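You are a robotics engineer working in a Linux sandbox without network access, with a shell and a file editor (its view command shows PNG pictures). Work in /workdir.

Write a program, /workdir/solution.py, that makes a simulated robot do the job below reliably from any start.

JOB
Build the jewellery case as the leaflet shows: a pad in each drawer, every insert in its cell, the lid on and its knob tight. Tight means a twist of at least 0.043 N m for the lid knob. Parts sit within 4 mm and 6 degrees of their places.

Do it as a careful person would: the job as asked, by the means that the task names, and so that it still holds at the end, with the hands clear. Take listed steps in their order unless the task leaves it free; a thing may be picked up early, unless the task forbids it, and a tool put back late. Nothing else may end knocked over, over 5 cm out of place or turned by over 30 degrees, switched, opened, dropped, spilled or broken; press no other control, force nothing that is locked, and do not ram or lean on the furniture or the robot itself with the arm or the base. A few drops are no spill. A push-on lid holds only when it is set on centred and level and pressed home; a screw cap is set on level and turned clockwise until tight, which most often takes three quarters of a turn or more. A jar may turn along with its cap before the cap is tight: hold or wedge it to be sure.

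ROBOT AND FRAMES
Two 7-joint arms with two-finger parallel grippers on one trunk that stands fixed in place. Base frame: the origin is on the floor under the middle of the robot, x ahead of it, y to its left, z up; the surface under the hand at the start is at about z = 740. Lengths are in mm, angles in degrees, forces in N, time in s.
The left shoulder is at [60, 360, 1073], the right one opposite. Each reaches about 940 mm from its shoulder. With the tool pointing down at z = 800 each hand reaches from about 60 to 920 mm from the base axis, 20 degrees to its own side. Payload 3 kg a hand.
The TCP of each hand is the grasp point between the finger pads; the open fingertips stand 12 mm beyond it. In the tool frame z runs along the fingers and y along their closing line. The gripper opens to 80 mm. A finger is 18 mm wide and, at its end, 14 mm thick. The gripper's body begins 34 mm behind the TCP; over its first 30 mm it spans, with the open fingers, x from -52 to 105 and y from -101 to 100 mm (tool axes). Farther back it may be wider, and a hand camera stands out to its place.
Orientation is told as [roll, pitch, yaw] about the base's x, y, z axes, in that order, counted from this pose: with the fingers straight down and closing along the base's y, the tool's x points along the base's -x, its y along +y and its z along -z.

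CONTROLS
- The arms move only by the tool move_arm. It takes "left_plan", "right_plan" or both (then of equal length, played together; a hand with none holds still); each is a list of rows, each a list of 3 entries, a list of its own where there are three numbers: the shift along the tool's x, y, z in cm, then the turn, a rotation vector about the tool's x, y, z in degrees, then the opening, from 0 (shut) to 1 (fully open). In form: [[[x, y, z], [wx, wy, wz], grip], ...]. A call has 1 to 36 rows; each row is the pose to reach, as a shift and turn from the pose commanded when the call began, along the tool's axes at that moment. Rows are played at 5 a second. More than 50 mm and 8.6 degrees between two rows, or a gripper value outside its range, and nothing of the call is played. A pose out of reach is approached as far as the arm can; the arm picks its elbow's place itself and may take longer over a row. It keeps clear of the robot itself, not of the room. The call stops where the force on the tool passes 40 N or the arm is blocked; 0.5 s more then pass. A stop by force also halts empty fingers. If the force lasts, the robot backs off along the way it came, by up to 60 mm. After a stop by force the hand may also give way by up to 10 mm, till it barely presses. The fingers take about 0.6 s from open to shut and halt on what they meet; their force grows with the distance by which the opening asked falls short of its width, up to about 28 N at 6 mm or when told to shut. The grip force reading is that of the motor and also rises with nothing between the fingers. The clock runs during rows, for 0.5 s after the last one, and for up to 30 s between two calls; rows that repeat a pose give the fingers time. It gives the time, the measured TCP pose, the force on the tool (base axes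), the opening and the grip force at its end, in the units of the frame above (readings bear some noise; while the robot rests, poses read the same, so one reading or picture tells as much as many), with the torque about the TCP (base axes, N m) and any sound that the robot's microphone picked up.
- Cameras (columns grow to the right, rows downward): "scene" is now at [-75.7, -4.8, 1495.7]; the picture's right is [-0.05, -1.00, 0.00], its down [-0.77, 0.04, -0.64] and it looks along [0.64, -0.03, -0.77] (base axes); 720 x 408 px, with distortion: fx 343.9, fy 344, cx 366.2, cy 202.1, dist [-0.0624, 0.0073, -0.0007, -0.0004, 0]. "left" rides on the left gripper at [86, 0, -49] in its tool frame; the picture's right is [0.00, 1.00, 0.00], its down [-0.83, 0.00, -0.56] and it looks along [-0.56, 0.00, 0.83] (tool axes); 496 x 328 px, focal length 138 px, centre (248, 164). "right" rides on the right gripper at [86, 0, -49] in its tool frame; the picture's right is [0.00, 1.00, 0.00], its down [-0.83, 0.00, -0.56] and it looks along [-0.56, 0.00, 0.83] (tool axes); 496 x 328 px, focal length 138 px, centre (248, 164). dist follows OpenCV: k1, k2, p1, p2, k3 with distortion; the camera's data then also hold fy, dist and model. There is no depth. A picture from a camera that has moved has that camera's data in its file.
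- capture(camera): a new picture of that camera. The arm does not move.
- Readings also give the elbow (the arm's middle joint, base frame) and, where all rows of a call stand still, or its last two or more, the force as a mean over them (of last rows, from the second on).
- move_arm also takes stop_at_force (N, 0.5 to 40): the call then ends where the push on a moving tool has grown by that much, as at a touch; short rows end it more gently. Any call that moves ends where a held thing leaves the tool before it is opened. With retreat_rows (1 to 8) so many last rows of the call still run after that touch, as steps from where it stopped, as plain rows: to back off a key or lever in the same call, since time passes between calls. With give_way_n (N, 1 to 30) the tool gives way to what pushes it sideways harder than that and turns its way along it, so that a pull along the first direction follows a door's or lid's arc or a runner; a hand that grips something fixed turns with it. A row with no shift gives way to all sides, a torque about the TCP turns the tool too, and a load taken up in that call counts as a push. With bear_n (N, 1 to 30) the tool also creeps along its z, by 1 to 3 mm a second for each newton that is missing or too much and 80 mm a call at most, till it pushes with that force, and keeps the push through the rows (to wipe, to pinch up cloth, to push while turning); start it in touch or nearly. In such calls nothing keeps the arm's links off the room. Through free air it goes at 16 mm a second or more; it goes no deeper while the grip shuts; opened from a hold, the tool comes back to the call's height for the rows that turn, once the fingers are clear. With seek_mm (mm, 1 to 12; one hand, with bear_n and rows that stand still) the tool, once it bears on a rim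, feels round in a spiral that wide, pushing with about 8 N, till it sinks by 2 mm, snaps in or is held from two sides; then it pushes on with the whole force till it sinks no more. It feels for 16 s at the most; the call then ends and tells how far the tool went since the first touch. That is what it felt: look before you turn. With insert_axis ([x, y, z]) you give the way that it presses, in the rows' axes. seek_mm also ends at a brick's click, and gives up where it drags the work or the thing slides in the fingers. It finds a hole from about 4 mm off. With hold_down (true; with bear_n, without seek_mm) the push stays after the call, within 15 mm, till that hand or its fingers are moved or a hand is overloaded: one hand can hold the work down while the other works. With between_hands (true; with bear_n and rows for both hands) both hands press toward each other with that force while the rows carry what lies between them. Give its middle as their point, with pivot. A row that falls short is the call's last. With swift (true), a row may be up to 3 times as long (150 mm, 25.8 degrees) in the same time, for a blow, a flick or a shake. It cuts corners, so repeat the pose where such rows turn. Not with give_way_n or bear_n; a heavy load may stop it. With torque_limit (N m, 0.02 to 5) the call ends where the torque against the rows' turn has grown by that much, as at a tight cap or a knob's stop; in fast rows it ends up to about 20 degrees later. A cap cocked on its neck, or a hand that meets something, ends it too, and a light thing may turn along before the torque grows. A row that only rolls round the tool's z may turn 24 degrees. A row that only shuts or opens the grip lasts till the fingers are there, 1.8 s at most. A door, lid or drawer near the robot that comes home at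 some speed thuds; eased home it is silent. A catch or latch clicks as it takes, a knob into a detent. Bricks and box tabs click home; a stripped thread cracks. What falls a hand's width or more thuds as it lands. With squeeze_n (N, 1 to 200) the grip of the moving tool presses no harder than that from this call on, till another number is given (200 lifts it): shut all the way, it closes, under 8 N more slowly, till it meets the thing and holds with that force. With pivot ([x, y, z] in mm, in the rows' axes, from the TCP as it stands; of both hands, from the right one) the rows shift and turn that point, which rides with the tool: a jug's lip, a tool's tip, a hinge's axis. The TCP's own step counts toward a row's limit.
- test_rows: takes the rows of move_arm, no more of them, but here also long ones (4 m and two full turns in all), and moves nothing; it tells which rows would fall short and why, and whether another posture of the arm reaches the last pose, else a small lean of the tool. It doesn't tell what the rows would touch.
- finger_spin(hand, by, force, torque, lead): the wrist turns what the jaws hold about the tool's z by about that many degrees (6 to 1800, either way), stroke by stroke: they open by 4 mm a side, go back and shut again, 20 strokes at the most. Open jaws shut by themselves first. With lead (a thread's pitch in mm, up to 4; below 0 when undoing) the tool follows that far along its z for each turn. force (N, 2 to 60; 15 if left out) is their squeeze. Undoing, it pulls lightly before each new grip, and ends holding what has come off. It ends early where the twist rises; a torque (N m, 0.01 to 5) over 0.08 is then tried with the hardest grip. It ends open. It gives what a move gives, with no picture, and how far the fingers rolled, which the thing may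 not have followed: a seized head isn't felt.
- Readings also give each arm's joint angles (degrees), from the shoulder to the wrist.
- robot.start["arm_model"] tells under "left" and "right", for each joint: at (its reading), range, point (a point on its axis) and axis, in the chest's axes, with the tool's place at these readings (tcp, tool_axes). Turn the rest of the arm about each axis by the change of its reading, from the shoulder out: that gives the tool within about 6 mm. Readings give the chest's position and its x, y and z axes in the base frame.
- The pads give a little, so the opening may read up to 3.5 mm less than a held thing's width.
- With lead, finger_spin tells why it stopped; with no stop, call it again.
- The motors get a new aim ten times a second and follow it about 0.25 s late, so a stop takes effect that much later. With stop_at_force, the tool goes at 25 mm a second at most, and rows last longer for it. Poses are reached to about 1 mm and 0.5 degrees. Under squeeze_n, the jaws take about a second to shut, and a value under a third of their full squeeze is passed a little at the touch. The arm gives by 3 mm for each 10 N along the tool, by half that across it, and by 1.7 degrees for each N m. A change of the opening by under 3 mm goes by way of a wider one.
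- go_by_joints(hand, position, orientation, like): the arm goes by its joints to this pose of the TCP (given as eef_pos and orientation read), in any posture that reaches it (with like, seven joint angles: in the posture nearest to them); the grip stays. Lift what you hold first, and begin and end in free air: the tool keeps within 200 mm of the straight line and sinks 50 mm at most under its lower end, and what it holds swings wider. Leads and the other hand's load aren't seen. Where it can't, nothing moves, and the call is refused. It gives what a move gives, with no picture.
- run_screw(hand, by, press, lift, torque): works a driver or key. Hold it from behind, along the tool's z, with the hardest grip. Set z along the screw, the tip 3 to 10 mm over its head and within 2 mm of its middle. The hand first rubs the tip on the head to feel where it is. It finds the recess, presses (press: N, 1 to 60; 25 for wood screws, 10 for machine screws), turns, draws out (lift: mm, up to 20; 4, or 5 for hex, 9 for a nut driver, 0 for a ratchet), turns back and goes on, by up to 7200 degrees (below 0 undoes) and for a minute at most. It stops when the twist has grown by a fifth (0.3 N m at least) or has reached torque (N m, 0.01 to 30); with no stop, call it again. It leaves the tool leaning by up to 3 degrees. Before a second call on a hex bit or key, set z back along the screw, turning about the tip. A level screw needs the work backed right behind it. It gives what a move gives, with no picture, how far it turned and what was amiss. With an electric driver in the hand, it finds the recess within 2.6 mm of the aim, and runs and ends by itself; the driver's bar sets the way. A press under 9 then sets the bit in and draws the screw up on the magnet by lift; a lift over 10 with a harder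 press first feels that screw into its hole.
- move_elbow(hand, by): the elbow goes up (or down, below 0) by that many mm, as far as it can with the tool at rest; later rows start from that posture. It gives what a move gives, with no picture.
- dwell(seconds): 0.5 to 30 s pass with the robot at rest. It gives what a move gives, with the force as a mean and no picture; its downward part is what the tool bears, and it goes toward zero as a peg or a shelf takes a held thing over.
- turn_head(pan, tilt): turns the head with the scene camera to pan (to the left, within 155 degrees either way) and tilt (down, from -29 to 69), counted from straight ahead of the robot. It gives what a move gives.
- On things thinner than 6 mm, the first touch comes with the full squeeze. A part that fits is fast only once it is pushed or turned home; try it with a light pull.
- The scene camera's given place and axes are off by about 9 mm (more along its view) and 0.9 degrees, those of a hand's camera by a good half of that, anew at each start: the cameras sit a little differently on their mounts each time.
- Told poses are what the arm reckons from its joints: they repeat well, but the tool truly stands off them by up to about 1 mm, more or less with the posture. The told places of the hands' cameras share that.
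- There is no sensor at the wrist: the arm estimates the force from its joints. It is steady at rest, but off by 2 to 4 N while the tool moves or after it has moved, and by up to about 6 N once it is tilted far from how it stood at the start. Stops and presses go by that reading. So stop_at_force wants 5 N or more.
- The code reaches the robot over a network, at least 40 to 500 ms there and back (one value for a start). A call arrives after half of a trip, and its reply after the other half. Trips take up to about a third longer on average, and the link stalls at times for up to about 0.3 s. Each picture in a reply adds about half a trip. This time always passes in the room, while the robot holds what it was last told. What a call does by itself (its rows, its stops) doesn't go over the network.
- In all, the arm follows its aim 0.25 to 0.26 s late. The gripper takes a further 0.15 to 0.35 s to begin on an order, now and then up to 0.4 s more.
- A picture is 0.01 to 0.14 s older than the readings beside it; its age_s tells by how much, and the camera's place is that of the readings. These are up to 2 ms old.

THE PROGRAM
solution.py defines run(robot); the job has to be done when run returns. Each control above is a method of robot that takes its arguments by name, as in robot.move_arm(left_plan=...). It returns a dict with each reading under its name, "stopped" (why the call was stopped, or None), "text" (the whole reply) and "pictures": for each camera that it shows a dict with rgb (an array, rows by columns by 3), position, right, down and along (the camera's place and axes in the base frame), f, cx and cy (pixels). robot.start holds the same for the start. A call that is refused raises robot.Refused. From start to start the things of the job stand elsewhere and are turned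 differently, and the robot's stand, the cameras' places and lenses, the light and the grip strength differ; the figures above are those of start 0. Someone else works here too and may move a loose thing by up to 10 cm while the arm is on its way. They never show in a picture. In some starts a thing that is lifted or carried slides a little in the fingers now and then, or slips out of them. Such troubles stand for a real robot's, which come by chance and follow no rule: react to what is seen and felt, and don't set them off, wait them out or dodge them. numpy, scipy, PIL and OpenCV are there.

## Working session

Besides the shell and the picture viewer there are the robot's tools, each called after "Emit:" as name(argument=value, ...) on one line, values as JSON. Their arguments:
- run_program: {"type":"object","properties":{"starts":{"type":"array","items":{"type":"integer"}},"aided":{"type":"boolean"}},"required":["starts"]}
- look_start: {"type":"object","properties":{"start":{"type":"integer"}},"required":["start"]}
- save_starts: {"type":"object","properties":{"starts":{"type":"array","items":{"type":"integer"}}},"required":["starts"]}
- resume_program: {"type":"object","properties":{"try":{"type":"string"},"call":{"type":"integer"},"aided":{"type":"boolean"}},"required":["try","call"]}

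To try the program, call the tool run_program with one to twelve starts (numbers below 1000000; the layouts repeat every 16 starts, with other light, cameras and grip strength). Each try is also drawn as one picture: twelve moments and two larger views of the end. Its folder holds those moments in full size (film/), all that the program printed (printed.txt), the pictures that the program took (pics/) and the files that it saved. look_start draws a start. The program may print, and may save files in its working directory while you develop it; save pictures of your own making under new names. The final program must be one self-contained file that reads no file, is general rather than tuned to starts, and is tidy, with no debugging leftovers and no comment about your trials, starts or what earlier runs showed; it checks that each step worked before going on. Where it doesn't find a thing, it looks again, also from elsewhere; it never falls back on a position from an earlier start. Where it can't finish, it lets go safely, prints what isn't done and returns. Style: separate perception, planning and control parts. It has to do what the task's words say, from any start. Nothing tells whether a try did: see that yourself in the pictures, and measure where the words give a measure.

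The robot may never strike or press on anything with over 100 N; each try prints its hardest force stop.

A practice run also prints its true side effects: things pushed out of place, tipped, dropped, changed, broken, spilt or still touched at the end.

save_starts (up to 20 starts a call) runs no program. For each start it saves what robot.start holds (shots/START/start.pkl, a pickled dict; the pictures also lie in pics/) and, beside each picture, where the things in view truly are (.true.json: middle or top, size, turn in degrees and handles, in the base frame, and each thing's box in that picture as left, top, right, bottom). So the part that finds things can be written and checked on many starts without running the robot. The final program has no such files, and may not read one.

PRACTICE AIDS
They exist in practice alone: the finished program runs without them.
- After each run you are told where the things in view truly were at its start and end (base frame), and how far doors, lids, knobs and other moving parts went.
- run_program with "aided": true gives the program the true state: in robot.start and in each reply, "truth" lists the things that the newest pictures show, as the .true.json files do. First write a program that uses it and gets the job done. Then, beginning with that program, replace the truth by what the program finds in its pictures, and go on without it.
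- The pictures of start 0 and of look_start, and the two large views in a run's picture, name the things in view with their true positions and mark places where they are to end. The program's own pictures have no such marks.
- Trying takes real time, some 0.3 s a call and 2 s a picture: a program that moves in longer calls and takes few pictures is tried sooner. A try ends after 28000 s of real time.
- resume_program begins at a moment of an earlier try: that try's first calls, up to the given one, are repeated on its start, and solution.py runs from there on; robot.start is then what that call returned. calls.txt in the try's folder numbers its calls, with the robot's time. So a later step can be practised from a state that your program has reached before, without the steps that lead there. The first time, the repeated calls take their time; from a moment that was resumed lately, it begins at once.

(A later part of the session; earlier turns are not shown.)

```bash
cd /workdir && cat src/35_find.py src/38_bench.py src/40_reach.py
```

```text
class Grid:
    """Square cells over a patch of the table; rows run along x, columns along y."""

    def __init__(self, low, high, cell=2.5):
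        self.low, self.cell = np.asarray(low, float), cell
        self.x, self.y = np.meshgrid(np.arange(low[0], high[0], cell), np.arange(low[1], high[1], cell), indexing="ij")

    def cells(self, points):
        index = np.rint((np.asarray(points)[..., :2] - self.low) / self.cell).astype(int)
        return index[..., 0].clip(0, self.x.shape[0] - 1), index[..., 1].clip(0, self.x.shape[1] - 1)

    def paint(self, image, points, value=1):
        """Fills the convex hull of the points."""
        hull = cv2.convexHull(np.rint((points[:, 1::-1] - self.low[::-1]) / self.cell * 16).astype(np.int32))
        return cv2.fillConvexPoly(image, hull, value, shift=4)

    def overhead(self, views, height, layer, hidden_by=()):
        """The mean of a layer of the views on the level at that height, and how well each cell is seen."""
        points = np.dstack([self.x, self.y, np.full_like(self.x, TABLE_Z + height)])
        total, weight = 0.0, 1e-6
        for view in views:
            pixels, rays = view.project(points), points - view.pose[:3, 3]
            steepness = (rays[..., 2] ** 2 / (rays ** 2).sum(axis=2)) ** 2
            seen = steepness * view.holds(pixels, 2) * sample(view.unhidden(hidden_by), pixels)
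            total, weight = total + seen * sample(layer(view), pixels), weight + seen
        return (total / weight).astype(np.float32), weight


WHOLE_TABLE = Grid((250, -850), (1050, 750))


def stencil(shape, yaw, cell):
    """A kernel that gives the mean over a shape's coloured top less the mean over a band beside it."""
    half = (np.ceil(shape.radius / cell) + 7) * cell
    grid = Grid((-half, -half), (half + cell / 2, half + cell / 2), cell)
    top = np.zeros(grid.x.shape, np.uint8)
    for solid in shape.solids:
        if solid.colour == shape.colour:
            grid.paint(top, apply(turn(z=yaw), solid.vertices))
    distance = ndimage.distance_transform_edt(top == 0) * cell
    band = (distance > 3) & (distance <= 12)
    if shape is CASE:
        inside = ndimage.binary_fill_holes(top)
        top, band = (distance <= 6) & ((top > 0) | ~inside), band & inside
    return (top / top.sum() - band / band.sum()).astype(np.float32)


def candidates(shape, views, grid, allowed, count, hidden_by):
    """The poses on the table at which the views' colours look most like the shape, with their scores."""
    height = max(solid.vertices[:, 2].max() for solid in shape.solids if solid.colour == shape.colour)
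    picture, weight = grid.overhead(views, height - 5 * (shape is not CASE), lambda view: view.layer(shape.colour), hidden_by)
    period = 360 if shape is FULL_RACK else 360 // max(len(shape.symmetry), 2)
    yaws = np.arange(0, period, min(12, 500 / shape.radius))
    scores = np.array([cv2.filter2D(picture, -1, stencil(shape, yaw, grid.cell)) for yaw in yaws])
    best = scores.max(axis=0) * (weight > 0.03) * allowed
    peaks = np.argwhere((best == ndimage.maximum_filter(best, 9)) & (best > 0.08))
    peaks = sorted(map(tuple, peaks), key=lambda cell: -best[cell])[:count]
    return [(best[cell], standing(grid.x[cell], grid.y[cell], TABLE_Z, yaws[scores[:, cell[0], cell[1]].argmax()]))
            for cell in peaks]


def best_views(thing, views, count):
    """The views that show a thing whole and from nearest."""
    middle = thing.position + (0, 0, thing.shape.height / 2)
    around = middle + 0.7 * thing.shape.radius * np.array([(0, 0, 0), (1, 0, 0), (-1, 0, 0), (0, 1, 0), (0, -1, 0)])

    def worth(view):
        pixels = view.project(around)
        shown = (view.holds(pixels, 2) * sample(view.unhidden(), pixels[None])[0]).mean()
        return (shown - 0.5) / np.linalg.norm(view.pose[:3, 3] - middle)

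    return sorted([view for view in views if worth(view) > 0], key=worth, reverse=True)[:count]


def footprint(thing):
    """The smallest rectangle round a thing, seen from above."""
    return cv2.minAreaRect(apply(thing.pose, thing.shape.vertices)[:, :2].astype(np.float32))


def overlap(a, b):
    """The share of the smaller thing's footprint that the other one covers."""
    first, second = footprint(a), footprint(b)
    _, common = cv2.rotatedRectangleIntersection(first, second)
    if common is None:
        return 0.0
    return cv2.contourArea(cv2.convexHull(common)) / min(np.prod(first[1]), np.prod(second[1]))


def glimpses(thing, views, spots, layer):
    """For each view that shows the spots on a thing's +y or -y side: the layer there and how squarely it looks."""
    found = []
    for view in views:
        pixels = view.project(apply(thing.pose, spots))
        if view.holds(pixels, 2).all() and sample(view.unhidden(), pixels[None]).min() > 0.9:
            middle = np.mean(spots, axis=0)
            eye = apply(inverse(thing.pose), view.pose[:3, 3]) - middle
            found.append((layer(view, pixels[None]), np.sign(middle[1]) * eye[1] / np.linalg.norm(eye)))
    return np.array(found).reshape(-1, 2).T


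def face_drawer(drawer, views):
    """Turns a drawer's model round if the views show the brass knob at its other end."""
    brass = []
    for side in (-1, 1):
        head = [(x, side * (DRAWER_SIZE[1] / 2 + 8), 16) for x in (-2, 0, 2)]
        values, facing = glimpses(drawer, views, head, lambda view, at: sample(view.colours["wood"], at).mean())
        brass.append(np.average(np.r_[values, 0.15], weights=np.r_[soft(facing, -0.3, 0.1), 0.1]))
    if brass[1] > brass[0] + 0.03:
        drawer.pose = drawer.pose @ turn(z=180)


def face_case(case, views):
    """Turns the case's model so that its front is where the views show the shade of the bays. True if that is plain."""
    def shade(view, at):
        bays, wall = np.median(sample(view.image[..., 0], at).reshape(2, -1), axis=1)
        return np.log((wall + 0.02) / (bays + 0.02))

    shades = []
    for side in (-1, 1):
        spots = [(bay * BAY_PITCH + x, side * CASE_SIZE[1] / 2, z) for z in (26, 47) for bay in (-1, 0, 1) for x in (-14, 0, 14)]
        values, facing = glimpses(case, views, spots, shade)
        shades.append(np.average(np.r_[values, 0.33], weights=np.r_[soft(facing, 0.2, 0.5), 0.05]))
    if shades[1] > shades[0]:
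        case.pose = case.pose @ turn(z=180)
    return abs(shades[0] - shades[1]) > 0.18


def centre_pillow(pillow, view):
    """Centres a pillow's model between its shaded shoulders. Returns how much longer it looks along x than y."""
    across, along = np.arange(19, 27.6, 0.25), np.arange(-13, 13.1)
    strip, shoulders = np.dstack(np.broadcast_arrays(across[:, None], along[None], 21.0)), []
    for quarter in (0, 90, 180, 270):
        light = np.log(sample(view.image.mean(axis=2), view.project(apply(pillow.pose @ turn(z=quarter), strip))) + 0.05)
        slope = ndimage.gaussian_filter1d(light, 2.5, axis=0, order=1, mode="nearest")
        shoulders.append(across[np.median(slope, axis=1).argmin()])
    right, back, left, front = shoulders
    pillow.pose = pillow.pose @ shift((right - left) / 2, (back - front) / 2)
    return right + left - back - front


ON_TABLE = np.array([30, 30, 0, 0, 0, 30.0])


def fit_standing(thing, views, others, reaches=(4, 2.5, 1.5)):
    """Fits a thing on the table; one that is nearly square is tried in quarter turns too. Returns the support.

    A wide thing that is seen from close by may seem a little nearer or farther than it is."""
    start, trials = thing.pose, []
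    freedom = np.array([30, 30, 0.3 * (thing.shape in (CASE, LID) and len(views) == 1), 0, 0, 30 * (thing.shape is not KNOB)])
    for quarter in {FULL_RACK: (0, 90, 180, 270), PILLOW: (0, 90), STUD_PAD: (0, 90)}.get(thing.shape, (0,)):
        thing.pose = start @ turn(z=quarter)
        share = fit_pose(thing, views, freedom, others, reaches)
        closeness = sum(Edges(view, thing, others).search(2).robust_weights(1.5).sum() for view in views)
        trials.append((closeness, share, thing.pose))
    _, share, pose = max(trials, key=lambda trial: trial[0])
    thing.pose = raised(pose, start[2, 3] - pose[2, 3])
    return share


def find(wanted, views, grid, allowed=True, known=(), least=0.1):
    """Finds things of the wanted shapes (one for each entry) that stand on the table beside the known ones."""
    found, known = [], list(known)
    for shape in sorted(set(wanted), key=lambda shape: -shape.size.prod()):
        tall = [thing for thing in known + found if thing.shape is CASE]
        in_the_way = [thing for thing in known + found if thing.host is None]
        rated = []
        for score, pose in candidates(shape, views, grid, allowed, 2 * wanted.count(shape) + 5, tall + known):
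            thing = Thing(shape, pose)
            chosen = best_views(thing, views, 4)
            if chosen and all(overlap(thing, other) < 0.3 for other in in_the_way):
                rated.append((score * fit_standing(thing, chosen, tall), thing))
        for quality, thing in sorted(rated, key=lambda pair: -pair[0]):
            missing = wanted.count(shape) - sum(other.shape is shape for other in found)
            if missing and quality > least and all(overlap(thing, other) < 0.2 for other in in_the_way + found):
                if shape is DRAWER:
                    face_drawer(thing, views)
                found.append(thing)
    return found


def calibrate(things, views, reaches):
    """Adjusts the cameras' mounts and the things' places together till all the views agree."""
    cameras = list(dict.fromkeys(view.camera for view in views))
    first_camera = 3 * len(things)
    spread = np.r_[np.tile([30.0, 30, 30], len(things)), np.tile([6, 6, 10, 0.6, 0.6, 0.6], len(cameras))]
    tall = [thing for thing in things if thing.shape.height > 25]
    for reach in reaches:
        sets = [(index, Edges(view, thing, tall).search(reach))
                for index, thing in enumerate(things) for view in best_views(thing, views, 7)]
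        for scale in (reach, reach / 2, reach / 3):
            offsets = [to_vector(inverse(camera.told_mount) @ camera.mount) for camera in cameras]
            normal, pull = np.diag(1 / spread ** 2), -np.concatenate([np.zeros(first_camera)] + offsets) / spread ** 2
            for index, edges in sets:
                with_thing, with_camera = edges.jacobians()
                rate, weights = np.c_[with_thing[:, [0, 1, 5]], with_camera], edges.robust_weights(scale)
                columns = np.r_[3 * index + np.arange(3), first_camera + 6 * cameras.index(edges.view.camera) + np.arange(6)]
                normal[np.ix_(columns, columns)] += (rate.T * weights) @ rate
                pull[columns] += (rate.T * weights) @ edges.residuals()
            step = np.linalg.solve(normal, pull)
            for thing, (x, y, yaw) in zip(things, step[:first_camera].reshape(-1, 3)):
                thing.pose = thing.pose @ standing(x, y, 0, yaw)
            for camera, change in zip(cameras, step[first_camera:].reshape(-1, 6)):
                camera.mount = camera.mount @ from_vector(change)


def largest_patch(mask):
    labels, count = ndimage.label(mask)
    return labels == 1 + np.argmax(np.bincount(labels.ravel())[1:]) if count else mask


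class Ground:
    """The table without the parts: where it is bare, and how high the carton and the leaflet stand on it."""

    CARTON_HEIGHT, LEAFLET_SLOPE = 76.0, 1.8

    def __init__(self, views, things):
        grid = WHOLE_TABLE

        def tinted(view):
            red, _, blue = np.moveaxis(cv2.GaussianBlur(view.image, (0, 0), 1.2) + 0.02, 2, 0)
            return np.maximum(soft(np.abs(np.log(blue / red)), 0.03, 0.09), soft(-view.brightness, -0.45, -0.3))

        tint, weight = grid.overhead(views, 0, tinted, things)
        wood, _ = grid.overhead(views, 0, lambda view: view.colours["wood"], things)
        foreign = ndimage.grey_closing((tint > 0.5) & (weight > 0.01), 5)
        covered = np.zeros(grid.x.shape, np.uint8)
        for thing in things:
            grid.paint(covered, apply(thing.pose, thing.shape.vertices))
        seen = (weight > 0.01) | ndimage.binary_dilation(covered, iterations=16)
        carton = largest_patch(ndimage.binary_opening(wood > 0.5, iterations=8))
        carton = ndimage.binary_dilation(carton, iterations=2)
        places = np.array([thing.position for thing in things])
        behind = (grid.x > np.median(places[:, 0])) & (grid.y > places[:, 1].min()) & (grid.y < places[:, 1].max())
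        card = largest_patch(ndimage.binary_opening(foreign & behind & ~carton, iterations=3))
        if card.any():
            card = grid.paint(np.zeros_like(covered), np.c_[grid.x[card], grid.y[card]]) > 0
            card = ndimage.maximum_filter(card, (7, 21))
        ramp = np.minimum(np.cumsum(card, axis=0) * grid.cell * self.LEAFLET_SLOPE, 310) * card
        self.heights = (TABLE_Z + np.maximum(ramp, carton * self.CARTON_HEIGHT)).astype(np.float32)
        off_table = ndimage.grey_opening(foreign, 13) | card | carton
        self.bare = ndimage.binary_fill_holes(largest_patch(seen & ~off_table)) & ~card & ~carton
        self.room = ndimage.distance_transform_edt(np.pad(self.bare, 1))[1:-1, 1:-1] * grid.cell

    def room_at(self, points):
        """How far points are from the end of the bare table."""
        return self.room[WHOLE_TABLE.cells(points)]


STOCK = [CASE, FULL_RACK, LID, KNOB] + [DRAWER, PAD, ROLL] * 3 + [STUD_PAD, PILLOW] * 2
LANDMARKS = [CASE, FULL_RACK, LID] + [DRAWER, PAD] * 3 + [STUD_PAD] * 2
LEAST_SUPPORT = collections.defaultdict(lambda: 0.42, {PILLOW: 0.3, ROLL: 0.55})


class Bench:
    """What is known of the table and of the things on it."""

    def __init__(self, things=(), ground=None):
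        self.things, self.ground, self.lost = list(things), ground, None
        self.lengthwise = collections.Counter()     # for each pillow, the evidence that its x is the longer side

    def without(self, things):
        return Bench([thing for thing in self.things if not any(thing is out or thing.rides(out) for out in things)], self.ground)

    def take_stock(self, views):
        """Calibrates the cameras and finds all the parts. Returns the shapes that are missing."""
        landmarks = find(LANDMARKS, views, WHOLE_TABLE, least=0.04)
        if len(landmarks) < 3:
            return STOCK
        calibrate([thing for thing in landmarks if thing.shape not in (CASE, FULL_RACK)], views, (6, 4, 2.5))
        self.ground = Ground(views, find(LANDMARKS, views, WHOLE_TABLE))
        self.things = find(STOCK, views, WHOLE_TABLE, self.ground.room > 8)
        calibrate([thing for thing in self.things if thing.shape is not PILLOW], views, (2.5, 1.5))
        missing = list(STOCK)
        for thing in self.things:
            missing.remove(thing.shape)
        for rack in self.all(FULL_RACK):
            rack.shape = RACK
            self.things += [Thing(shape, seat, rack) for shape, seat in RACK_SEATS]
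        return missing

    def all(self, shape):
        return [thing for thing in self.things if thing.shape is shape]

    def loose(self):
        return [thing for thing in self.things if thing.host is None and thing.shape is not RACK]

    def near(self, thing, margin=60):
        return [other for other in self.things if other is not thing and np.linalg.norm(
            other.position[:2] - thing.position[:2]) < other.shape.radius + thing.shape.radius + margin]

    def measure(self, thing, view, freedom, reaches=(5, 3, 2, 1.5), about=np.eye(4)):
        """Corrects a thing's pose from a close view. False, and no change, if the view doesn't show it there."""
        before = thing.pose
        share = fit_pose(thing, [view], np.array(freedom, float), self.near(thing), reaches, about)
        note("measure", thing, share, to_vector(inverse(before @ about) @ thing.pose @ about), view)
        if share < LEAST_SUPPORT[thing.shape]:
            thing.pose = before
        return share >= LEAST_SUPPORT[thing.shape]

    def measure_standing(self, thing, view):
        """The same for a thing that stands on the table."""
        before = thing.pose
        share = fit_standing(thing, [view], self.near(thing), (6, 3, 2, 1.5))
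        note("standing", thing, share, to_vector(inverse(before) @ thing.pose), view)
        if share < LEAST_SUPPORT[thing.shape]:
            thing.pose = before
            return False
        if thing.shape is DRAWER:
            face_drawer(thing, [view])
        if thing.shape is PILLOW:
            thing.pose = thing.pose @ turn(z=90 * round((yaw_of(before) - yaw_of(thing.pose)) / 90))
            self.lengthwise[thing] += centre_pillow(thing, view)
            note("lengthwise", self.lengthwise[thing])
            if self.lengthwise[thing] < 0:
                thing.pose, self.lengthwise[thing] = thing.pose @ turn(z=90), -self.lengthwise[thing]
        return True

    def measure_held(self, thing, view):
        """The same for a thing in the fingers, which may have slid down or swung between them."""
        seat, corners = thing.seat, thing.shape.vertices
        freedom = (0.05, 0.02, 6, 0.02, 5, 10 if thing.shape is LID else 0.02)
        self.measure(thing, view, freedom, (7, 4, 2.5, 1.5), inverse(seat) @ shift(z=TIP / 2))
        if np.abs(apply(thing.seat, corners) - apply(seat, corners)).max() < 1.5 and thing.shape is not LID:
            thing.seat = seat

    def search(self, thing, views, radius=160):
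        """Looks for a thing that isn't where it was. True if it is found standing on the table."""
        grid = Grid(np.maximum(thing.position[:2] - radius - thing.shape.radius, WHOLE_TABLE.low),
                    np.minimum(thing.position[:2] + radius + thing.shape.radius, (1050, 750)))
        known = [other for other in self.things if other is not thing and not other.rides(thing)]
        allowed = self.ground.room_at(np.dstack([grid.x, grid.y])) > 5
        found = find([thing.shape], views, grid, allowed, known, 0.15)
        note("search", thing, [t.position for t in found])
        if found:
            turned = abs(wrap(yaw_of(found[0].pose) - yaw_of(thing.pose))) > 90
            thing.host, thing.pose = None, found[0].pose @ turn(z=180 * turned)
            if thing.shape is DRAWER:
                face_drawer(thing, views)
            self.lengthwise[thing] = 0
        return bool(found)

    def keep_track(self, view, apart_from):
        """Follows the loose things in a view that have been moved since they were last seen."""
        for thing in self.loose():
            if thing is not apart_from and np.linalg.norm(thing.position[:2] - view.tool[:2, 3]) < 200:
                edges = Edges(view, thing, self.near(thing, 120)).search(3)
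                if len(edges.points) > 12 and support([edges], 2.0) < 0.2:
                    self.search(thing, [view])

# ======================================================================================== planning

LONGEST_STRETCH = 695.0


class Reach:
    """Which tool poses an arm can take, and the ways between them."""

    def __init__(self, start, name):
        model = start["arm_model"][name]
        self.shoulder = np.add(start["chest position"], model["point"][1])
        self.side = 1.0 if name == "left" else -1.0
        self.shoulder_sense = np.sign(model["axis"][0][2])
        self.wrist_sense = -np.sign(np.dot(model["axis"][6], model["tool_axes"][2]))
        low, high = model["range"][6]
        self.wrist_middle, self.wrist_span = self.wrist_sense * (low + high) / 2, (high - low) / 2

    def bearing(self, pose):
        x, y = pose[:2, 3] - self.shoulder[:2]
        return np.degrees(np.arctan2(y, x))

    def wrist_turn(self, pose):
        """The last joint's angle, counted from the middle of its range."""
        return wrap(tool_yaw(pose) - self.bearing(pose) - self.wrist_middle)

    def posture(self, pose):
        """Rough joint angles for a pose with the elbow up."""
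        wrist = self.wrist_sense * (self.wrist_turn(pose) + self.wrist_middle)
        return [float(self.shoulder_sense * self.bearing(pose)), 25.0, 0.0, 100.0, 0.0, 75.0, float(wrist)]

    def stretch(self, pose):
        """The distance from the shoulder to the wrist."""
        axis = pose[:3, 2]
        to_flange = pose[:3, 3] - 210 * axis - self.shoulder
        outward = to_flange - (to_flange @ axis) * axis
        return np.linalg.norm(to_flange - 88 * outward / np.linalg.norm(outward))

    def cost(self, pose):
        """Grows as the pose nears the arm's limits; infinite beyond them."""
        sideways_lean = np.degrees(np.arcsin((turn(z=-self.bearing(pose)) @ pose)[1, 2]))
        wrist_room = self.wrist_span - abs(self.wrist_turn(pose)) - 1.3 * abs(sideways_lean)
        stretch = self.stretch(pose)
        if not 225 < stretch < LONGEST_STRETCH or wrist_room < 14:
            return np.inf
        return max(0.0, stretch - 620) / 60 + max(0.0, 35 - wrist_room) / 20

    def leg(self, start, goal, step=45.0):
        """Rows on a straight line that speed up and slow down gently, turning the way the wrist allows."""
        yaws = [self.wrist_turn(pose) + self.bearing(pose) + self.wrist_middle for pose in (start, goal)]
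        ends = np.array([np.r_[to_vector(turn(z=-yaw) @ pose @ TOOL_DOWN)[3:5], yaw, pose[:3, 3]]
                         for yaw, pose in zip(yaws, (start, goal))])
        change = ends[1] - ends[0]
        count = int(np.ceil(max(np.linalg.norm(change[3:]) / step, np.linalg.norm(change[:3]) / 7.5, 1)))
        speeds = np.convolve(np.ones(count), np.ones(min(count, 3)))
        states = ends[0] + np.cumsum(speeds)[:, None] / speeds.sum() * change
        return [standing(*state[3:], state[2]) @ turn(*state[:2]) @ TOOL_DOWN for state in states]
```

```bash
cd /workdir && cat src/42_plan.py
```

```text
def lattice(xs, ys, z, pitch=7.0):
    x, y = (np.linspace(low, high, int(np.ceil((high - low) / pitch)) + 1) for low, high in (xs, ys))
    return np.array(list(itertools.product(x, y, [z])))


BODY_POINTS = np.concatenate([
    lattice((-23, 23), (-101, 101), -34), lattice((-33, 33), (-103, 103), -65, 12),
    lattice((-54, -23), (-20, 20), -42), lattice((23, 70), (-8, 8), -62), lattice((70, 110), (-24, 24), -44),
    lattice((-50, 50), (-100, 100), -110, 25), lattice((-60, 60), (-60, 60), -200, 40)])
FINGER_POINTS = np.concatenate([lattice((-9, 9), (0, 14), TIP), lattice((-10, 10), (14, 19), -8), lattice((-11, 11), (19, 27), -24)])


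def hand_points(opening):
    """Points on the underside of the gripper, in the tool frame."""
    finger = FINGER_POINTS + (0, opening / 2, 0)
    return np.concatenate([BODY_POINTS, finger, finger * (1, -1, 1)])


def base_points(shape):
    low, high = shape.vertices.min(axis=0), shape.vertices.max(axis=0)
    return lattice((low[0], high[0]), (low[1], high[1]), 0, 12)


class Space:
    """How high the table is covered, leaving out some things and those that ride on them."""

    def __init__(self, bench, without=()):
        heights = bench.ground.heights.copy()
        things = bench.without(without).things
        for corners in sorted((apply(thing.pose, thing.shape.vertices) for thing in things), key=lambda c: c[:, 2].max()):
            WHOLE_TABLE.paint(heights, corners, float(corners[:, 2].max()))
        heights = np.maximum(heights, bench.ground.heights)
        self.tight, self.wide = (cv2.dilate(heights, np.ones((size, size), np.uint8)) for size in (3, 9))

    def clearance(self, points):
        """The least height of the points over what lies under or beside them."""
        return (points[:, 2] - self.wide[WHOLE_TABLE.cells(points)]).min()

    def cost(self, points):
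        cells = WHOLE_TABLE.cells(points)
        if (points[:, 2] - self.tight[cells]).min() < 1.4:
            return np.inf
        return float((points[:, 2] - self.wide[cells]).min() < 1.4)


class Grasp:
    """A way to hold a part: the fingertips at a spot of its frame, closing across the given width.

    With a skew the open fingers come down turned by that angle, and the part turns to them as they shut."""

    def __init__(self, spot, yaw, width, pitch=0.0, skew=0.0, cost=0.0):
        x, y, self.tips = spot
        lean, twist = np.radians([abs(pitch), abs(skew)])
        self.pose = tool_pose((x, y, self.tips + 9 * np.sin(lean) + 5 * np.cos(lean)), yaw, pitch) @ shift(z=5 - TIP)
        self.width, self.skew = width, turn(z=skew)
        self.opening = min((width + 18 * np.sin(twist)) / np.cos(twist) + 11, FULL_OPENING)
        self.cost = cost + abs(pitch) / 20 + abs(skew) / 12
        self.points = hand_points(self.opening)

    def on(self, thing):
        """The tool's pose when the fingers shut on the thing."""
        return thing.pose @ self.skew @ self.pose


def block_grasps(shape, tips, **options):
    return [Grasp((0, 0, tips), yaw, shape.size[1 - yaw // 90 % 2], **options) for yaw in (0, 90, 180, 270)]


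def fitting_grasps(shape):
    """The grasps with which a part can be put in its place."""
    if shape is PAD:
        return [Grasp((0, y, 6), yaw, shape.size[0], cost=abs(y) / 20) for y in (0, -15, 15) for yaw in (90, 270)]
    if shape is DRAWER:
        return [Grasp((0, -2, 16), 90, DRAWER_SIZE[0], pitch=-8)]
    if shape is LONG_DIVIDER:
        return [Grasp((0, 0, 12.5), yaw, 2.4) for yaw in (0, 180)]
    if shape is SHORT_DIVIDER:
        return [Grasp((x, 0, 12.5), yaw, 2.4) for x in (-20, 20) for yaw in (0, 180)]
    if shape is ROLL:
        return [Grasp((0, 0, 6), yaw, shape.size[0]) for yaw in (90, 270)]
    if shape in (STUD_PAD, PILLOW):
        return block_grasps(shape, 6 + (shape is PILLOW))
    if shape is LID:
        return [Grasp((0, 0, 13.6), yaw, 5, cost=0.5 * bool(yaw % 180)) for yaw in range(0, 360, 30)]
    if shape is KNOB:
        return [Grasp((0, 0, 6), yaw, 23.2) for yaw in range(0, 360, 30)]
    return []


def moving_grasps(shape):
    """The grasps with which a part can be moved on the table."""
    grasps = []
    for pitch in (0, 15, -15, 30, -30):
        if shape is CASE:
            grasps += [Grasp((x, side * (CASE_SIZE[1] / 2 - 3), 45), yaw, 6, pitch, cost=abs(x) / 10)
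                       for x in (0, -12, 12) for side in (-1, 1) for yaw in (0, 180)]
        elif shape in (PAD, DRAWER):
            grasps += [Grasp((0, y, shape.height / 4), yaw, shape.size[0], pitch, cost=abs(y) / 25)
                       for y in (0, -20, 20, -38, 38) for yaw in (90, 270)]
            if shape is DRAWER:
                grasps += [Grasp((0, DRAWER_SIZE[1] / 2 - 0.9, 19), yaw, 1.8, pitch, cost=2) for yaw in (0, 180)]
        elif shape is ROLL:
            grasps += block_grasps(shape, 3, pitch=pitch)
            grasps += [Grasp((0, 0, 3), yaw, shape.size[1], pitch, skew) for yaw in (0, 180) for skew in (-45, -30, -15, 15, 30, 45)]
        elif shape in (STUD_PAD, PILLOW):
            grasps += [grasp for skew in (0, -20, 20) for grasp in block_grasps(shape, shape.height / 4, pitch=pitch, skew=skew)]
        elif shape is KNOB:
            grasps += [Grasp((0, 0, 6), yaw, 23.2, pitch) for yaw in range(0, 360, 20)]
        elif shape is LID and abs(pitch) < 20:
            grasps += [Grasp((0, 0, 13.6), yaw, 5, pitch, cost=abs(pitch) / 10) for yaw in range(0, 360, 30)]
    return grasps


SHAPES = (CASE, DRAWER, PAD, LONG_DIVIDER, SHORT_DIVIDER, ROLL, STUD_PAD, PILLOW, LID, KNOB)
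FITTING_GRASPS = {shape: fitting_grasps(shape) for shape in SHAPES}
MOVING_GRASPS = {shape: moving_grasps(shape) for shape in SHAPES}
DRAGS = {shape: [Grasp((0, 0, shape.height), yaw, 0, pitch) for yaw in range(0, 360, 30) for pitch in (0, 15, -15)]
         for shape in (PAD, STUD_PAD, PILLOW)}
DIVIDERS = (LONG_DIVIDER, SHORT_DIVIDER)
DROPPED_IN = (PAD, ROLL, STUD_PAD, PILLOW)      # these leave no room for the fingers, which stay over the rim
SQUEEZE = {DRAWER: 9, PILLOW: 6}                # in N; other parts bear the whole grip


class Place:
    """Where a part belongs: its seat in a host, and the height of the rim over which it goes in.

    A part whose seat is close to a wall goes in that far off it along y."""

    def __init__(self, name, shape, host, seat, rim, off_wall=0.0):
        self.name, self.shape, self.host, self.seat, self.rim, self.off_wall = name, shape, host, seat, rim, off_wall
        self.part = None

    def way(self, grasp, seat):
        """The part's poses in the host's frame, from just before it enters to where the fingers let go.

        A drawer goes in with one corner first, is brought against that side of its bay and then turned straight."""
        if self.shape is DRAWER:
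            side = -1 if seat[0, 3] > 0 else 1
            corner = shift(side * DRAWER_SIZE[0] / 2, DRAWER_SIZE[1] / 2)
            steps = [(-6, -3, 9), (6.5, -3, 9), (6.5, 1.5, 9), (7, 1.5, 0), (32, 0.7, 0)]
            return [seat @ shift(side * aside, depth - DRAWER_SIZE[1], 1.4) @ corner @ turn(z=side * yaw) @ inverse(corner)
                    for depth, aside, yaw in steps]
        depth = self.rim - seat[2, 3]
        release = raised(seat, depth + 1.2 - grasp.tips if self.shape in DROPPED_IN else 0)
        return [shift(y=self.off_wall) @ pose for pose in (raised(seat, depth + 7), release)] + [release]

    def threshold(self):
        """Where a drawer stands on the table in front of its bay."""
        return self.host.pose @ shift(0, -DRAWER_SIZE[1] - 16, -BAY_FLOOR) @ self.seat

    def is_ready_for(self, thing):
        return self.shape is not DRAWER or (np.abs(to_vector(inverse(self.threshold()) @ thing.pose)) < (8, 20, 2, 3, 3, 10)).all()

    def seats(self):
        return [self.seat @ turn(z=angle) for angle in self.shape.symmetry]


def leaflet_places(case, drawers, lid):
    """The places in the leaflet's order."""
    rim, cell_x, cell_y = CASE_SIZE[2], 52.8, 25.1
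    places = [Place("a pad in a drawer", PAD, drawer, shift(z=DRAWER_FLOOR), DRAWER_SIZE[2]) for drawer in drawers]
    places += [Place("a drawer in its bay", DRAWER, case, shift(bay * BAY_PITCH, (DRAWER_SIZE[1] - CASE_SIZE[1]) / 2, BAY_FLOOR), rim)
               for bay in (0, -1, 1)]
    places += [Place("the long divider", LONG_DIVIDER, case, shift(z=TRAY_FLOOR), rim)]
    places += [Place("a short divider", SHORT_DIVIDER, case, standing(x, 0, TRAY_FLOOR, 90), rim) for x in (-SLOT_X, SLOT_X)]
    places += [Place("a ring roll", ROLL, case, shift(-cell_x, 16 * side - cell_y, TRAY_FLOOR), rim, -2 * side)
               for side in (-1, 1, 0)]
    places += [Place("a stud pad", STUD_PAD, case, shift(x, -cell_y, TRAY_FLOOR), rim) for x in (0, cell_x)]
    places += [Place("a watch pillow", PILLOW, case, shift(x, cell_y, TRAY_FLOOR), rim) for x in (0, cell_x)]
    return places + [Place("the lid", LID, case, shift(z=rim - LID_SKIRT), rim),
                     Place("the knob", KNOB, lid, shift(z=KNOB_HOME + THREAD_LENGTH), STUD_TOP)]


Plan = collections.namedtuple("Plan", "cost arm thing grasp goal")
LANE = Shape("lane", [box(224, (-195, -50), (0, 1), "none")])
CASE_ROOM = Shape("room round the case", [box(*(CASE_SIZE[:2] + 50), (0, 1), "none")])


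def in_lane(points):
    """Whether points of the case's frame lie where the drawers go in."""
    return (np.abs(points[..., 0]) < 108) & (points[..., 1] < 0) & (points[..., 1] > -195)


def cheapest(plans):
    return min(plans, key=lambda plan: plan.cost, default=None)


class Planner:
    """Chooses the arm, the grasp and, where things must make room, free places for them."""

    def __init__(self, bench, arms):
        self.bench, self.arms = bench, arms

    @staticmethod
    def pose_cost(arm, tool, grasp, space):
        cost = arm.reach.cost(tool)
        return cost + space.cost(apply(tool, grasp.points)) if cost < np.inf else cost

    def picks(self, thing, grasps, space=None):
        """The ways to pick a thing up, as plans without a goal."""
        space = space or Space(self.bench, [thing.host or thing])
        plans = [Plan(grasp.cost + self.pose_cost(arm, grasp.on(thing), grasp, space), arm, thing, grasp, None)
                 for grasp in grasps for arm in self.arms]
        return sorted((plan for plan in plans if plan.cost < np.inf), key=lambda plan: plan.cost)

    def deliver(self, place, picks, space):
        """The best of the picks, completed by the seat in which it can put the thing, or None."""
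        best = None
        for pick, seat in itertools.product(picks, place.seats()):
            if best is not None and pick.cost >= best.cost:
                break
            poses = place.way(pick.grasp, seat) + [shift(y=-DRAWER_SIZE[1] - 45) @ seat] * (place.shape is DRAWER)
            cost = pick.cost + max(self.pose_cost(pick.arm, place.host.pose @ pose @ pick.grasp.pose, pick.grasp, space) for pose in poses)
            if cost < (np.inf if best is None else best.cost):
                best = pick._replace(cost=cost, goal=seat)
        return best

    def direct(self, thing, place):
        """The best way to take a thing to its place in one go (a drawer: first to its threshold), or None."""
        if not place.is_ready_for(thing):
            return self.put_down(self.picks(thing, MOVING_GRASPS[DRAWER]), place.threshold(), Space(self.bench, [thing]))
        picks = self.picks(thing, FITTING_GRASPS[thing.shape])
        return self.deliver(place, picks, Space(self.bench, [thing, place.host])) if picks else None

    def serving_cost(self, place):
        """How hard it is for the better arm to put a part in that place."""
        picks = [Plan(0, arm, None, grasp, None) for arm in self.arms for grasp in FITTING_GRASPS[place.shape]]
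        plan = self.deliver(place, picks, Space(self.bench, [place.host]))
        return plan.cost if plan else np.inf

    def put_down(self, picks, pose, space):
        """The best of the picks with which the thing can be stood at a pose, or None."""
        plans = [pick._replace(cost=pick.cost + self.pose_cost(pick.arm, pose @ pick.grasp.pose, pick.grasp, space), goal=pose)
                 for pick in picks]
        return cheapest(plan for plan in plans if plan.cost < np.inf)

    def free_spots(self, thing, reserved):
        """Poses on the table that leave room round the thing, the roomy and near ones first."""
        taken = np.zeros(WHOLE_TABLE.x.shape, np.uint8)
        for other in self.bench.things + reserved:
            if other is not thing and not other.rides(thing):
                WHOLE_TABLE.paint(taken, apply(other.pose, other.shape.vertices))
        room = np.minimum(ndimage.distance_transform_edt(taken == 0) * WHOLE_TABLE.cell, self.bench.ground.room)
        centres = np.c_[WHOLE_TABLE.x[::6, ::6].ravel(), WHOLE_TABLE.y[::6, ::6].ravel()]
        centres = centres[room[WHOLE_TABLE.cells(centres)] > thing.shape.size[:2].min() / 2 + 8]
        spots = []
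        for yaw in range(0, 360, 30):
            outline = apply(turn(z=yaw), base_points(thing.shape))[:, :2]
            least = room[WHOLE_TABLE.cells(centres[:, None] + outline)].min(axis=1)
            costs = (40 - least.clip(0, 40)) / 8 + np.linalg.norm(centres - thing.position[:2], axis=1) / 200
            spots += [(cost, x, y, yaw) for cost, (x, y) in zip(costs[least > 10], centres[least > 10])]
        return sorted(spots)

    def move_aside(self, thing, reserved, onward):
        """A way to move a thing to a free spot from which onward() gives a plan for it, or None."""
        picks, start, best = self.picks(thing, MOVING_GRASPS[thing.shape])[:12], thing.pose, None
        space = Space(self.bench, [thing])
        for spot_cost, x, y, yaw in self.free_spots(thing, reserved) if picks else ():
            if best is not None and spot_cost + picks[0].cost + 1 > best.cost:
                break
            thing.pose = standing(x, y, TABLE_Z, yaw)
            plan = self.put_down(picks, thing.pose, space)
            after = plan and onward()
            if after is not None and (best is None or spot_cost + plan.cost + after.cost < best.cost):
                best = plan._replace(cost=spot_cost + plan.cost + after.cost)
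        thing.pose = start
        return best

    def set_down(self, held, reserved):
        """A way to stand the thing of a plan, which is in the hand, on a free spot, or None."""
        space = Space(self.bench, [held.thing])
        for _, x, y, yaw in self.free_spots(held.thing, reserved):
            plan = self.put_down([held._replace(cost=0)], standing(x, y, TABLE_Z, yaw), space)
            if plan and plan.cost < 0.5:
                return plan
        return None

    def drag(self, thing):
        """A way to draw a flat thing with the shut fingertips to where it can be picked up, or None."""
        picks, start, space = self.picks(thing, DRAGS.get(thing.shape, []))[:6], thing.pose, Space(self.bench, [thing])
        outline, best = apply(start, base_points(thing.shape)) + (0, 0, 2), None
        for heading in np.radians(np.arange(0, 360, 20)) if picks else ():
            for distance in range(10, 130, 10):
                step = shift(distance * np.cos(heading), distance * np.sin(heading))
                plan = self.put_down(picks, step @ start, space)
                if not plan or space.cost(apply(step, outline)) == np.inf or self.bench.ground.room_at(apply(step, outline)).min() < 3:
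                    break
                thing.pose = plan.goal
                after = self.picks(thing, MOVING_GRASPS[thing.shape], space)
                if after and (best is None or plan.cost + after[0].cost + distance / 100 < best.cost):
                    best = plan._replace(cost=plan.cost + after[0].cost + distance / 100)
        thing.pose = start
        return best

    def movable(self, thing):
        return bool(self.picks(thing, MOVING_GRASPS[thing.shape]) or self.drag(thing))

    def room_round(self, spots, yaw, with_lane):
        """How much bare table is left round the case, and round its lane, at each of the spots."""
        corners = list(itertools.product((-80, 0, 80), (85, 0, -160) if with_lane else (50, -50)))
        return self.bench.ground.room_at(spots[:, None] + corners @ turn(z=yaw)[:2, :2].T).min(axis=1)

    def stands_well(self, case, place):
        """Whether the place can be filled with the case where it is."""
        room = self.room_round(case.position[None, :2], yaw_of(case.pose), True)[0] if place.shape is DRAWER else 1
        return room > 0 and Planner(self.bench.without(self.in_lane(case, case.pose)), self.arms).serving_cost(place) < np.inf

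    def rough_sites(self, case, with_lane):
        """Poses for the case on the bare table, those with the fewest things in the way first."""
        things = [thing for thing in self.bench.things if thing.host is None and thing is not case]
        outlines = [apply(thing.pose, base_points(thing.shape))[:, :2] for thing in things]
        centres = np.array(list(itertools.product(np.arange(360.0, 760, 20), np.arange(-260.0, 261, 20))))
        choices = [(case.position[None, :2], yaw_of(case.pose), 0.0)] + [(centres, yaw, 1.5) for yaw in range(0, 360, 15)]
        sites = []
        for spots, yaw, cost in choices:
            axes = turn(z=yaw)[:2, :2]
            costs = cost + np.where(self.room_round(spots, yaw, with_lane) > 12, 0, np.inf)
            for arm in self.arms:
                costs = costs + (np.linalg.norm(spots - arm.reach.shoulder[:2], axis=1) - 620).clip(0) / 50
            for thing, outline in zip(things, outlines):
                local = (outline - spots[:, None]) @ axes
                beside = (np.abs(local) - CASE_SIZE[:2] / 2).max(axis=2).min(axis=1)
                blocks = (beside < 14) | with_lane & in_lane(local).any(axis=1)
                costs = costs + np.where(blocks, {RACK: np.inf, LID: 2.5}.get(thing.shape, 1.2), 0.3 * (beside < 45))
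            sites += [(cost, x, y, yaw) for cost, (x, y) in zip(costs, spots) if cost < np.inf]
        return sorted(sites)

    def in_lane(self, case, site):
        """The loose things that lie where the drawers go in, with the case at that site."""
        return [thing for thing in self.bench.loose()
                if thing is not case and in_lane(apply(inverse(site) @ thing.pose, base_points(thing.shape))).any()]

    def in_the_way(self, case, site):
        """The loose things that lie on a site, or could not be picked up with the case on it."""
        start, blockers = case.pose, []
        case.pose, margin = site, 0 if close(start, site, 5, 4) else 14
        for thing in self.bench.loose():
            local = apply(inverse(site) @ thing.pose, base_points(thing.shape))[:, :2]
            if thing is not case and ((np.abs(local) - CASE_SIZE[:2] / 2).max(axis=1).min() < margin
                                      or not self.picks(thing, FITTING_GRASPS[thing.shape] + DRAGS.get(thing.shape, []))
                                      and not self.picks(thing, MOVING_GRASPS[thing.shape])):
                blockers.append(thing)
        case.pose = start
        return blockers

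    def site_cost(self, case, site, places, with_lane):
        """How much work it is to do the places with the case at that site."""
        blockers = set(self.in_the_way(case, site) + self.in_lane(case, site) * with_lane)
        cleared = Planner(self.bench.without(blockers), self.arms)
        cost = sum({LID: 2.5}.get(thing.shape, 1.2) + 20 * (not self.movable(thing)) for thing in blockers)
        if not close(case.pose, site, 5, 4):
            move = cleared.put_down(cleared.picks(case, MOVING_GRASPS[CASE]), site, Space(cleared.bench, [case]))
            cost += 1.5 + move.cost if move else np.inf
        start, spare = case.pose, [thing for thing in cleared.bench.things if thing.host is None or thing.host.shape is RACK]
        case.pose = site
        for place in places if cost < np.inf else ():
            thing = next((thing for thing in spare if thing.shape is place.shape), None)
            plan = thing and cleared.direct(thing, place)
            spare = [other for other in spare if other is not thing]
            cost += min(plan.cost, 3) / 3 if plan else 1.2
            if place.host is case and (not plan or place.shape is DRAWER):
                cost += cleared.serving_cost(place)
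            if cost == np.inf:
                break
        case.pose = start
        return cost

    def site(self, case, places, with_lane):
        """The best pose for the case in which to do the remaining places, or None."""
        tried, best = [], (np.inf, None)
        for rough, x, y, yaw in self.rough_sites(case, with_lane):
            if len(tried) >= (14 if best[0] < 20 else 60):
                break
            if all(np.hypot(x - u, y - v) > 45 or abs(wrap(yaw - w)) > 25 for u, v, w in tried):
                tried.append((x, y, yaw))
                site = standing(x, y, TABLE_Z, yaw)
                best = min(best, (self.site_cost(case, site, places, with_lane), site), key=lambda pair: pair[0])
        note("site", len(tried), best[0], None if best[1] is None else (best[1][:2, 3], yaw_of(best[1])))
        return best[1]

    def flight(self, arm, goal):
        """The corners of a way to the goal on which the empty hand clears everything."""
        points, space = hand_points(max(arm.opening, arm.grip)), Space(self.bench)
        level = 14 + max(pose[2, 3] - space.clearance(apply(pose, points)) for pose in [arm.aim] + arm.reach.leg(arm.aim, goal, 15))
        return [raised(pose, level - pose[2, 3]) for pose in (arm.aim, goal) if pose[2, 3] < level - 0.5] + [goal]

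    def carriage(self, arm, goal):
        """Rows that carry a load to the goal without haste, no higher than need be and clear of the table's edge."""
        load, space = arm.load, Space(self.bench, [arm.load])
        under = apply(load.seat, base_points(load.shape))
        points = np.concatenate([hand_points(arm.opening), apply(load.seat, load.shape.vertices), under])
        line = [arm.aim] + arm.reach.leg(arm.aim, goal, 16)
        sideways, count = np.cross((goal - arm.aim)[:3, 3], UP), len(line)

        def bent(bulge):
            return [make_pose(sideways * bulge * np.sin(np.pi * k / (count - 1))) @ pose for k, pose in enumerate(line)]

        def cost(bulge):
            below = np.concatenate([apply(pose, under) for pose in bent(bulge)])
            covered, edge = space.tight[WHOLE_TABLE.cells(below)] > TABLE_Z, self.bench.ground.room_at(below) < 20
            reach = max(arm.reach.cost(pose) for pose in bent(bulge))
            return covered.mean() + 3 * edge.mean() + 0.3 * abs(bulge) + 0.05 * min(reach, 100)

        poses = bent(min((0, 0.12, -0.12, 0.25, -0.25, 0.4, -0.4), key=cost))
        needs = np.array([pose[2, 3] - space.clearance(apply(pose, points)) + 12 for pose in poses])
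        needs[[0, -1]] = np.maximum(needs[[0, -1]], (arm.aim[2, 3], goal[2, 3]))
        levels = (needs - 14 * (np.abs(np.subtract.outer(range(count), range(count))) - 1).clip(0)).max(axis=1)
        poses = [raised(pose, level - pose[2, 3]) for pose, level in zip(poses, levels)]
        return arm.reach.leg(arm.aim, poses[0], 14) + poses + arm.reach.leg(poses[-1], goal, 14)

    def vantages(self, arm, spot):
        """High poses from which the camera overlooks the table round a spot from several sides."""
        poses = []
        for turned, height in ((0, 150), (0, 250), (120, 200), (-120, 200)):
            options = (tool_pose((*spot[:2], TABLE_Z + height), tool_yaw(arm.aim) + turned + extra, 15) @ shift(x=back)
                       for back in (-40, 0, 60) for extra in (0, 40, -40))
            poses += itertools.islice((pose for pose in options if arm.reach.cost(pose) < np.inf
                                       and Space(self.bench, [arm.tool]).clearance(apply(pose, hand_points(FULL_OPENING))) > 40), 1)
        return poses

    def lookout(self, arm, tool, top, backs):
        """A pose over the given one, and drawn back from it, from which the camera looks nearly straight down at that spot."""
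        level = tool_pose((*tool[:2, 3], max(top + 65, TABLE_Z + 110)), tool_yaw(tool))
        space, points = Space(self.bench, [arm.tool]), hand_points(FULL_OPENING)
        for axes, back in itertools.product((level[:3, :3], tool[:3, :3]), backs):
            look = make_pose((level @ shift(x=-back))[:3, 3], axes)
            lift = max(0.0, 12 - space.clearance(apply(look, points)))
            if lift < 25 and arm.reach.cost(raised(look, lift)) < np.inf:
                break
        return raised(look, lift)

    def pressing_pose(self, arm, thing, spot):
        """The pose in which the shut fingertips touch a spot on a fitted part, or None if the hand can't get down there."""
        space, points = Space(self.bench, [thing.host.host or thing.host]), hand_points(0)
        poses = (tool_pose(spot + TIP * UP, tool_yaw(arm.aim) + yaw) for yaw in (0, 90, -90))
        return next((pose for pose in poses if arm.reach.cost(pose) + space.cost(apply(raised(pose, -2), points[:len(BODY_POINTS)])) < np.inf), None)
```

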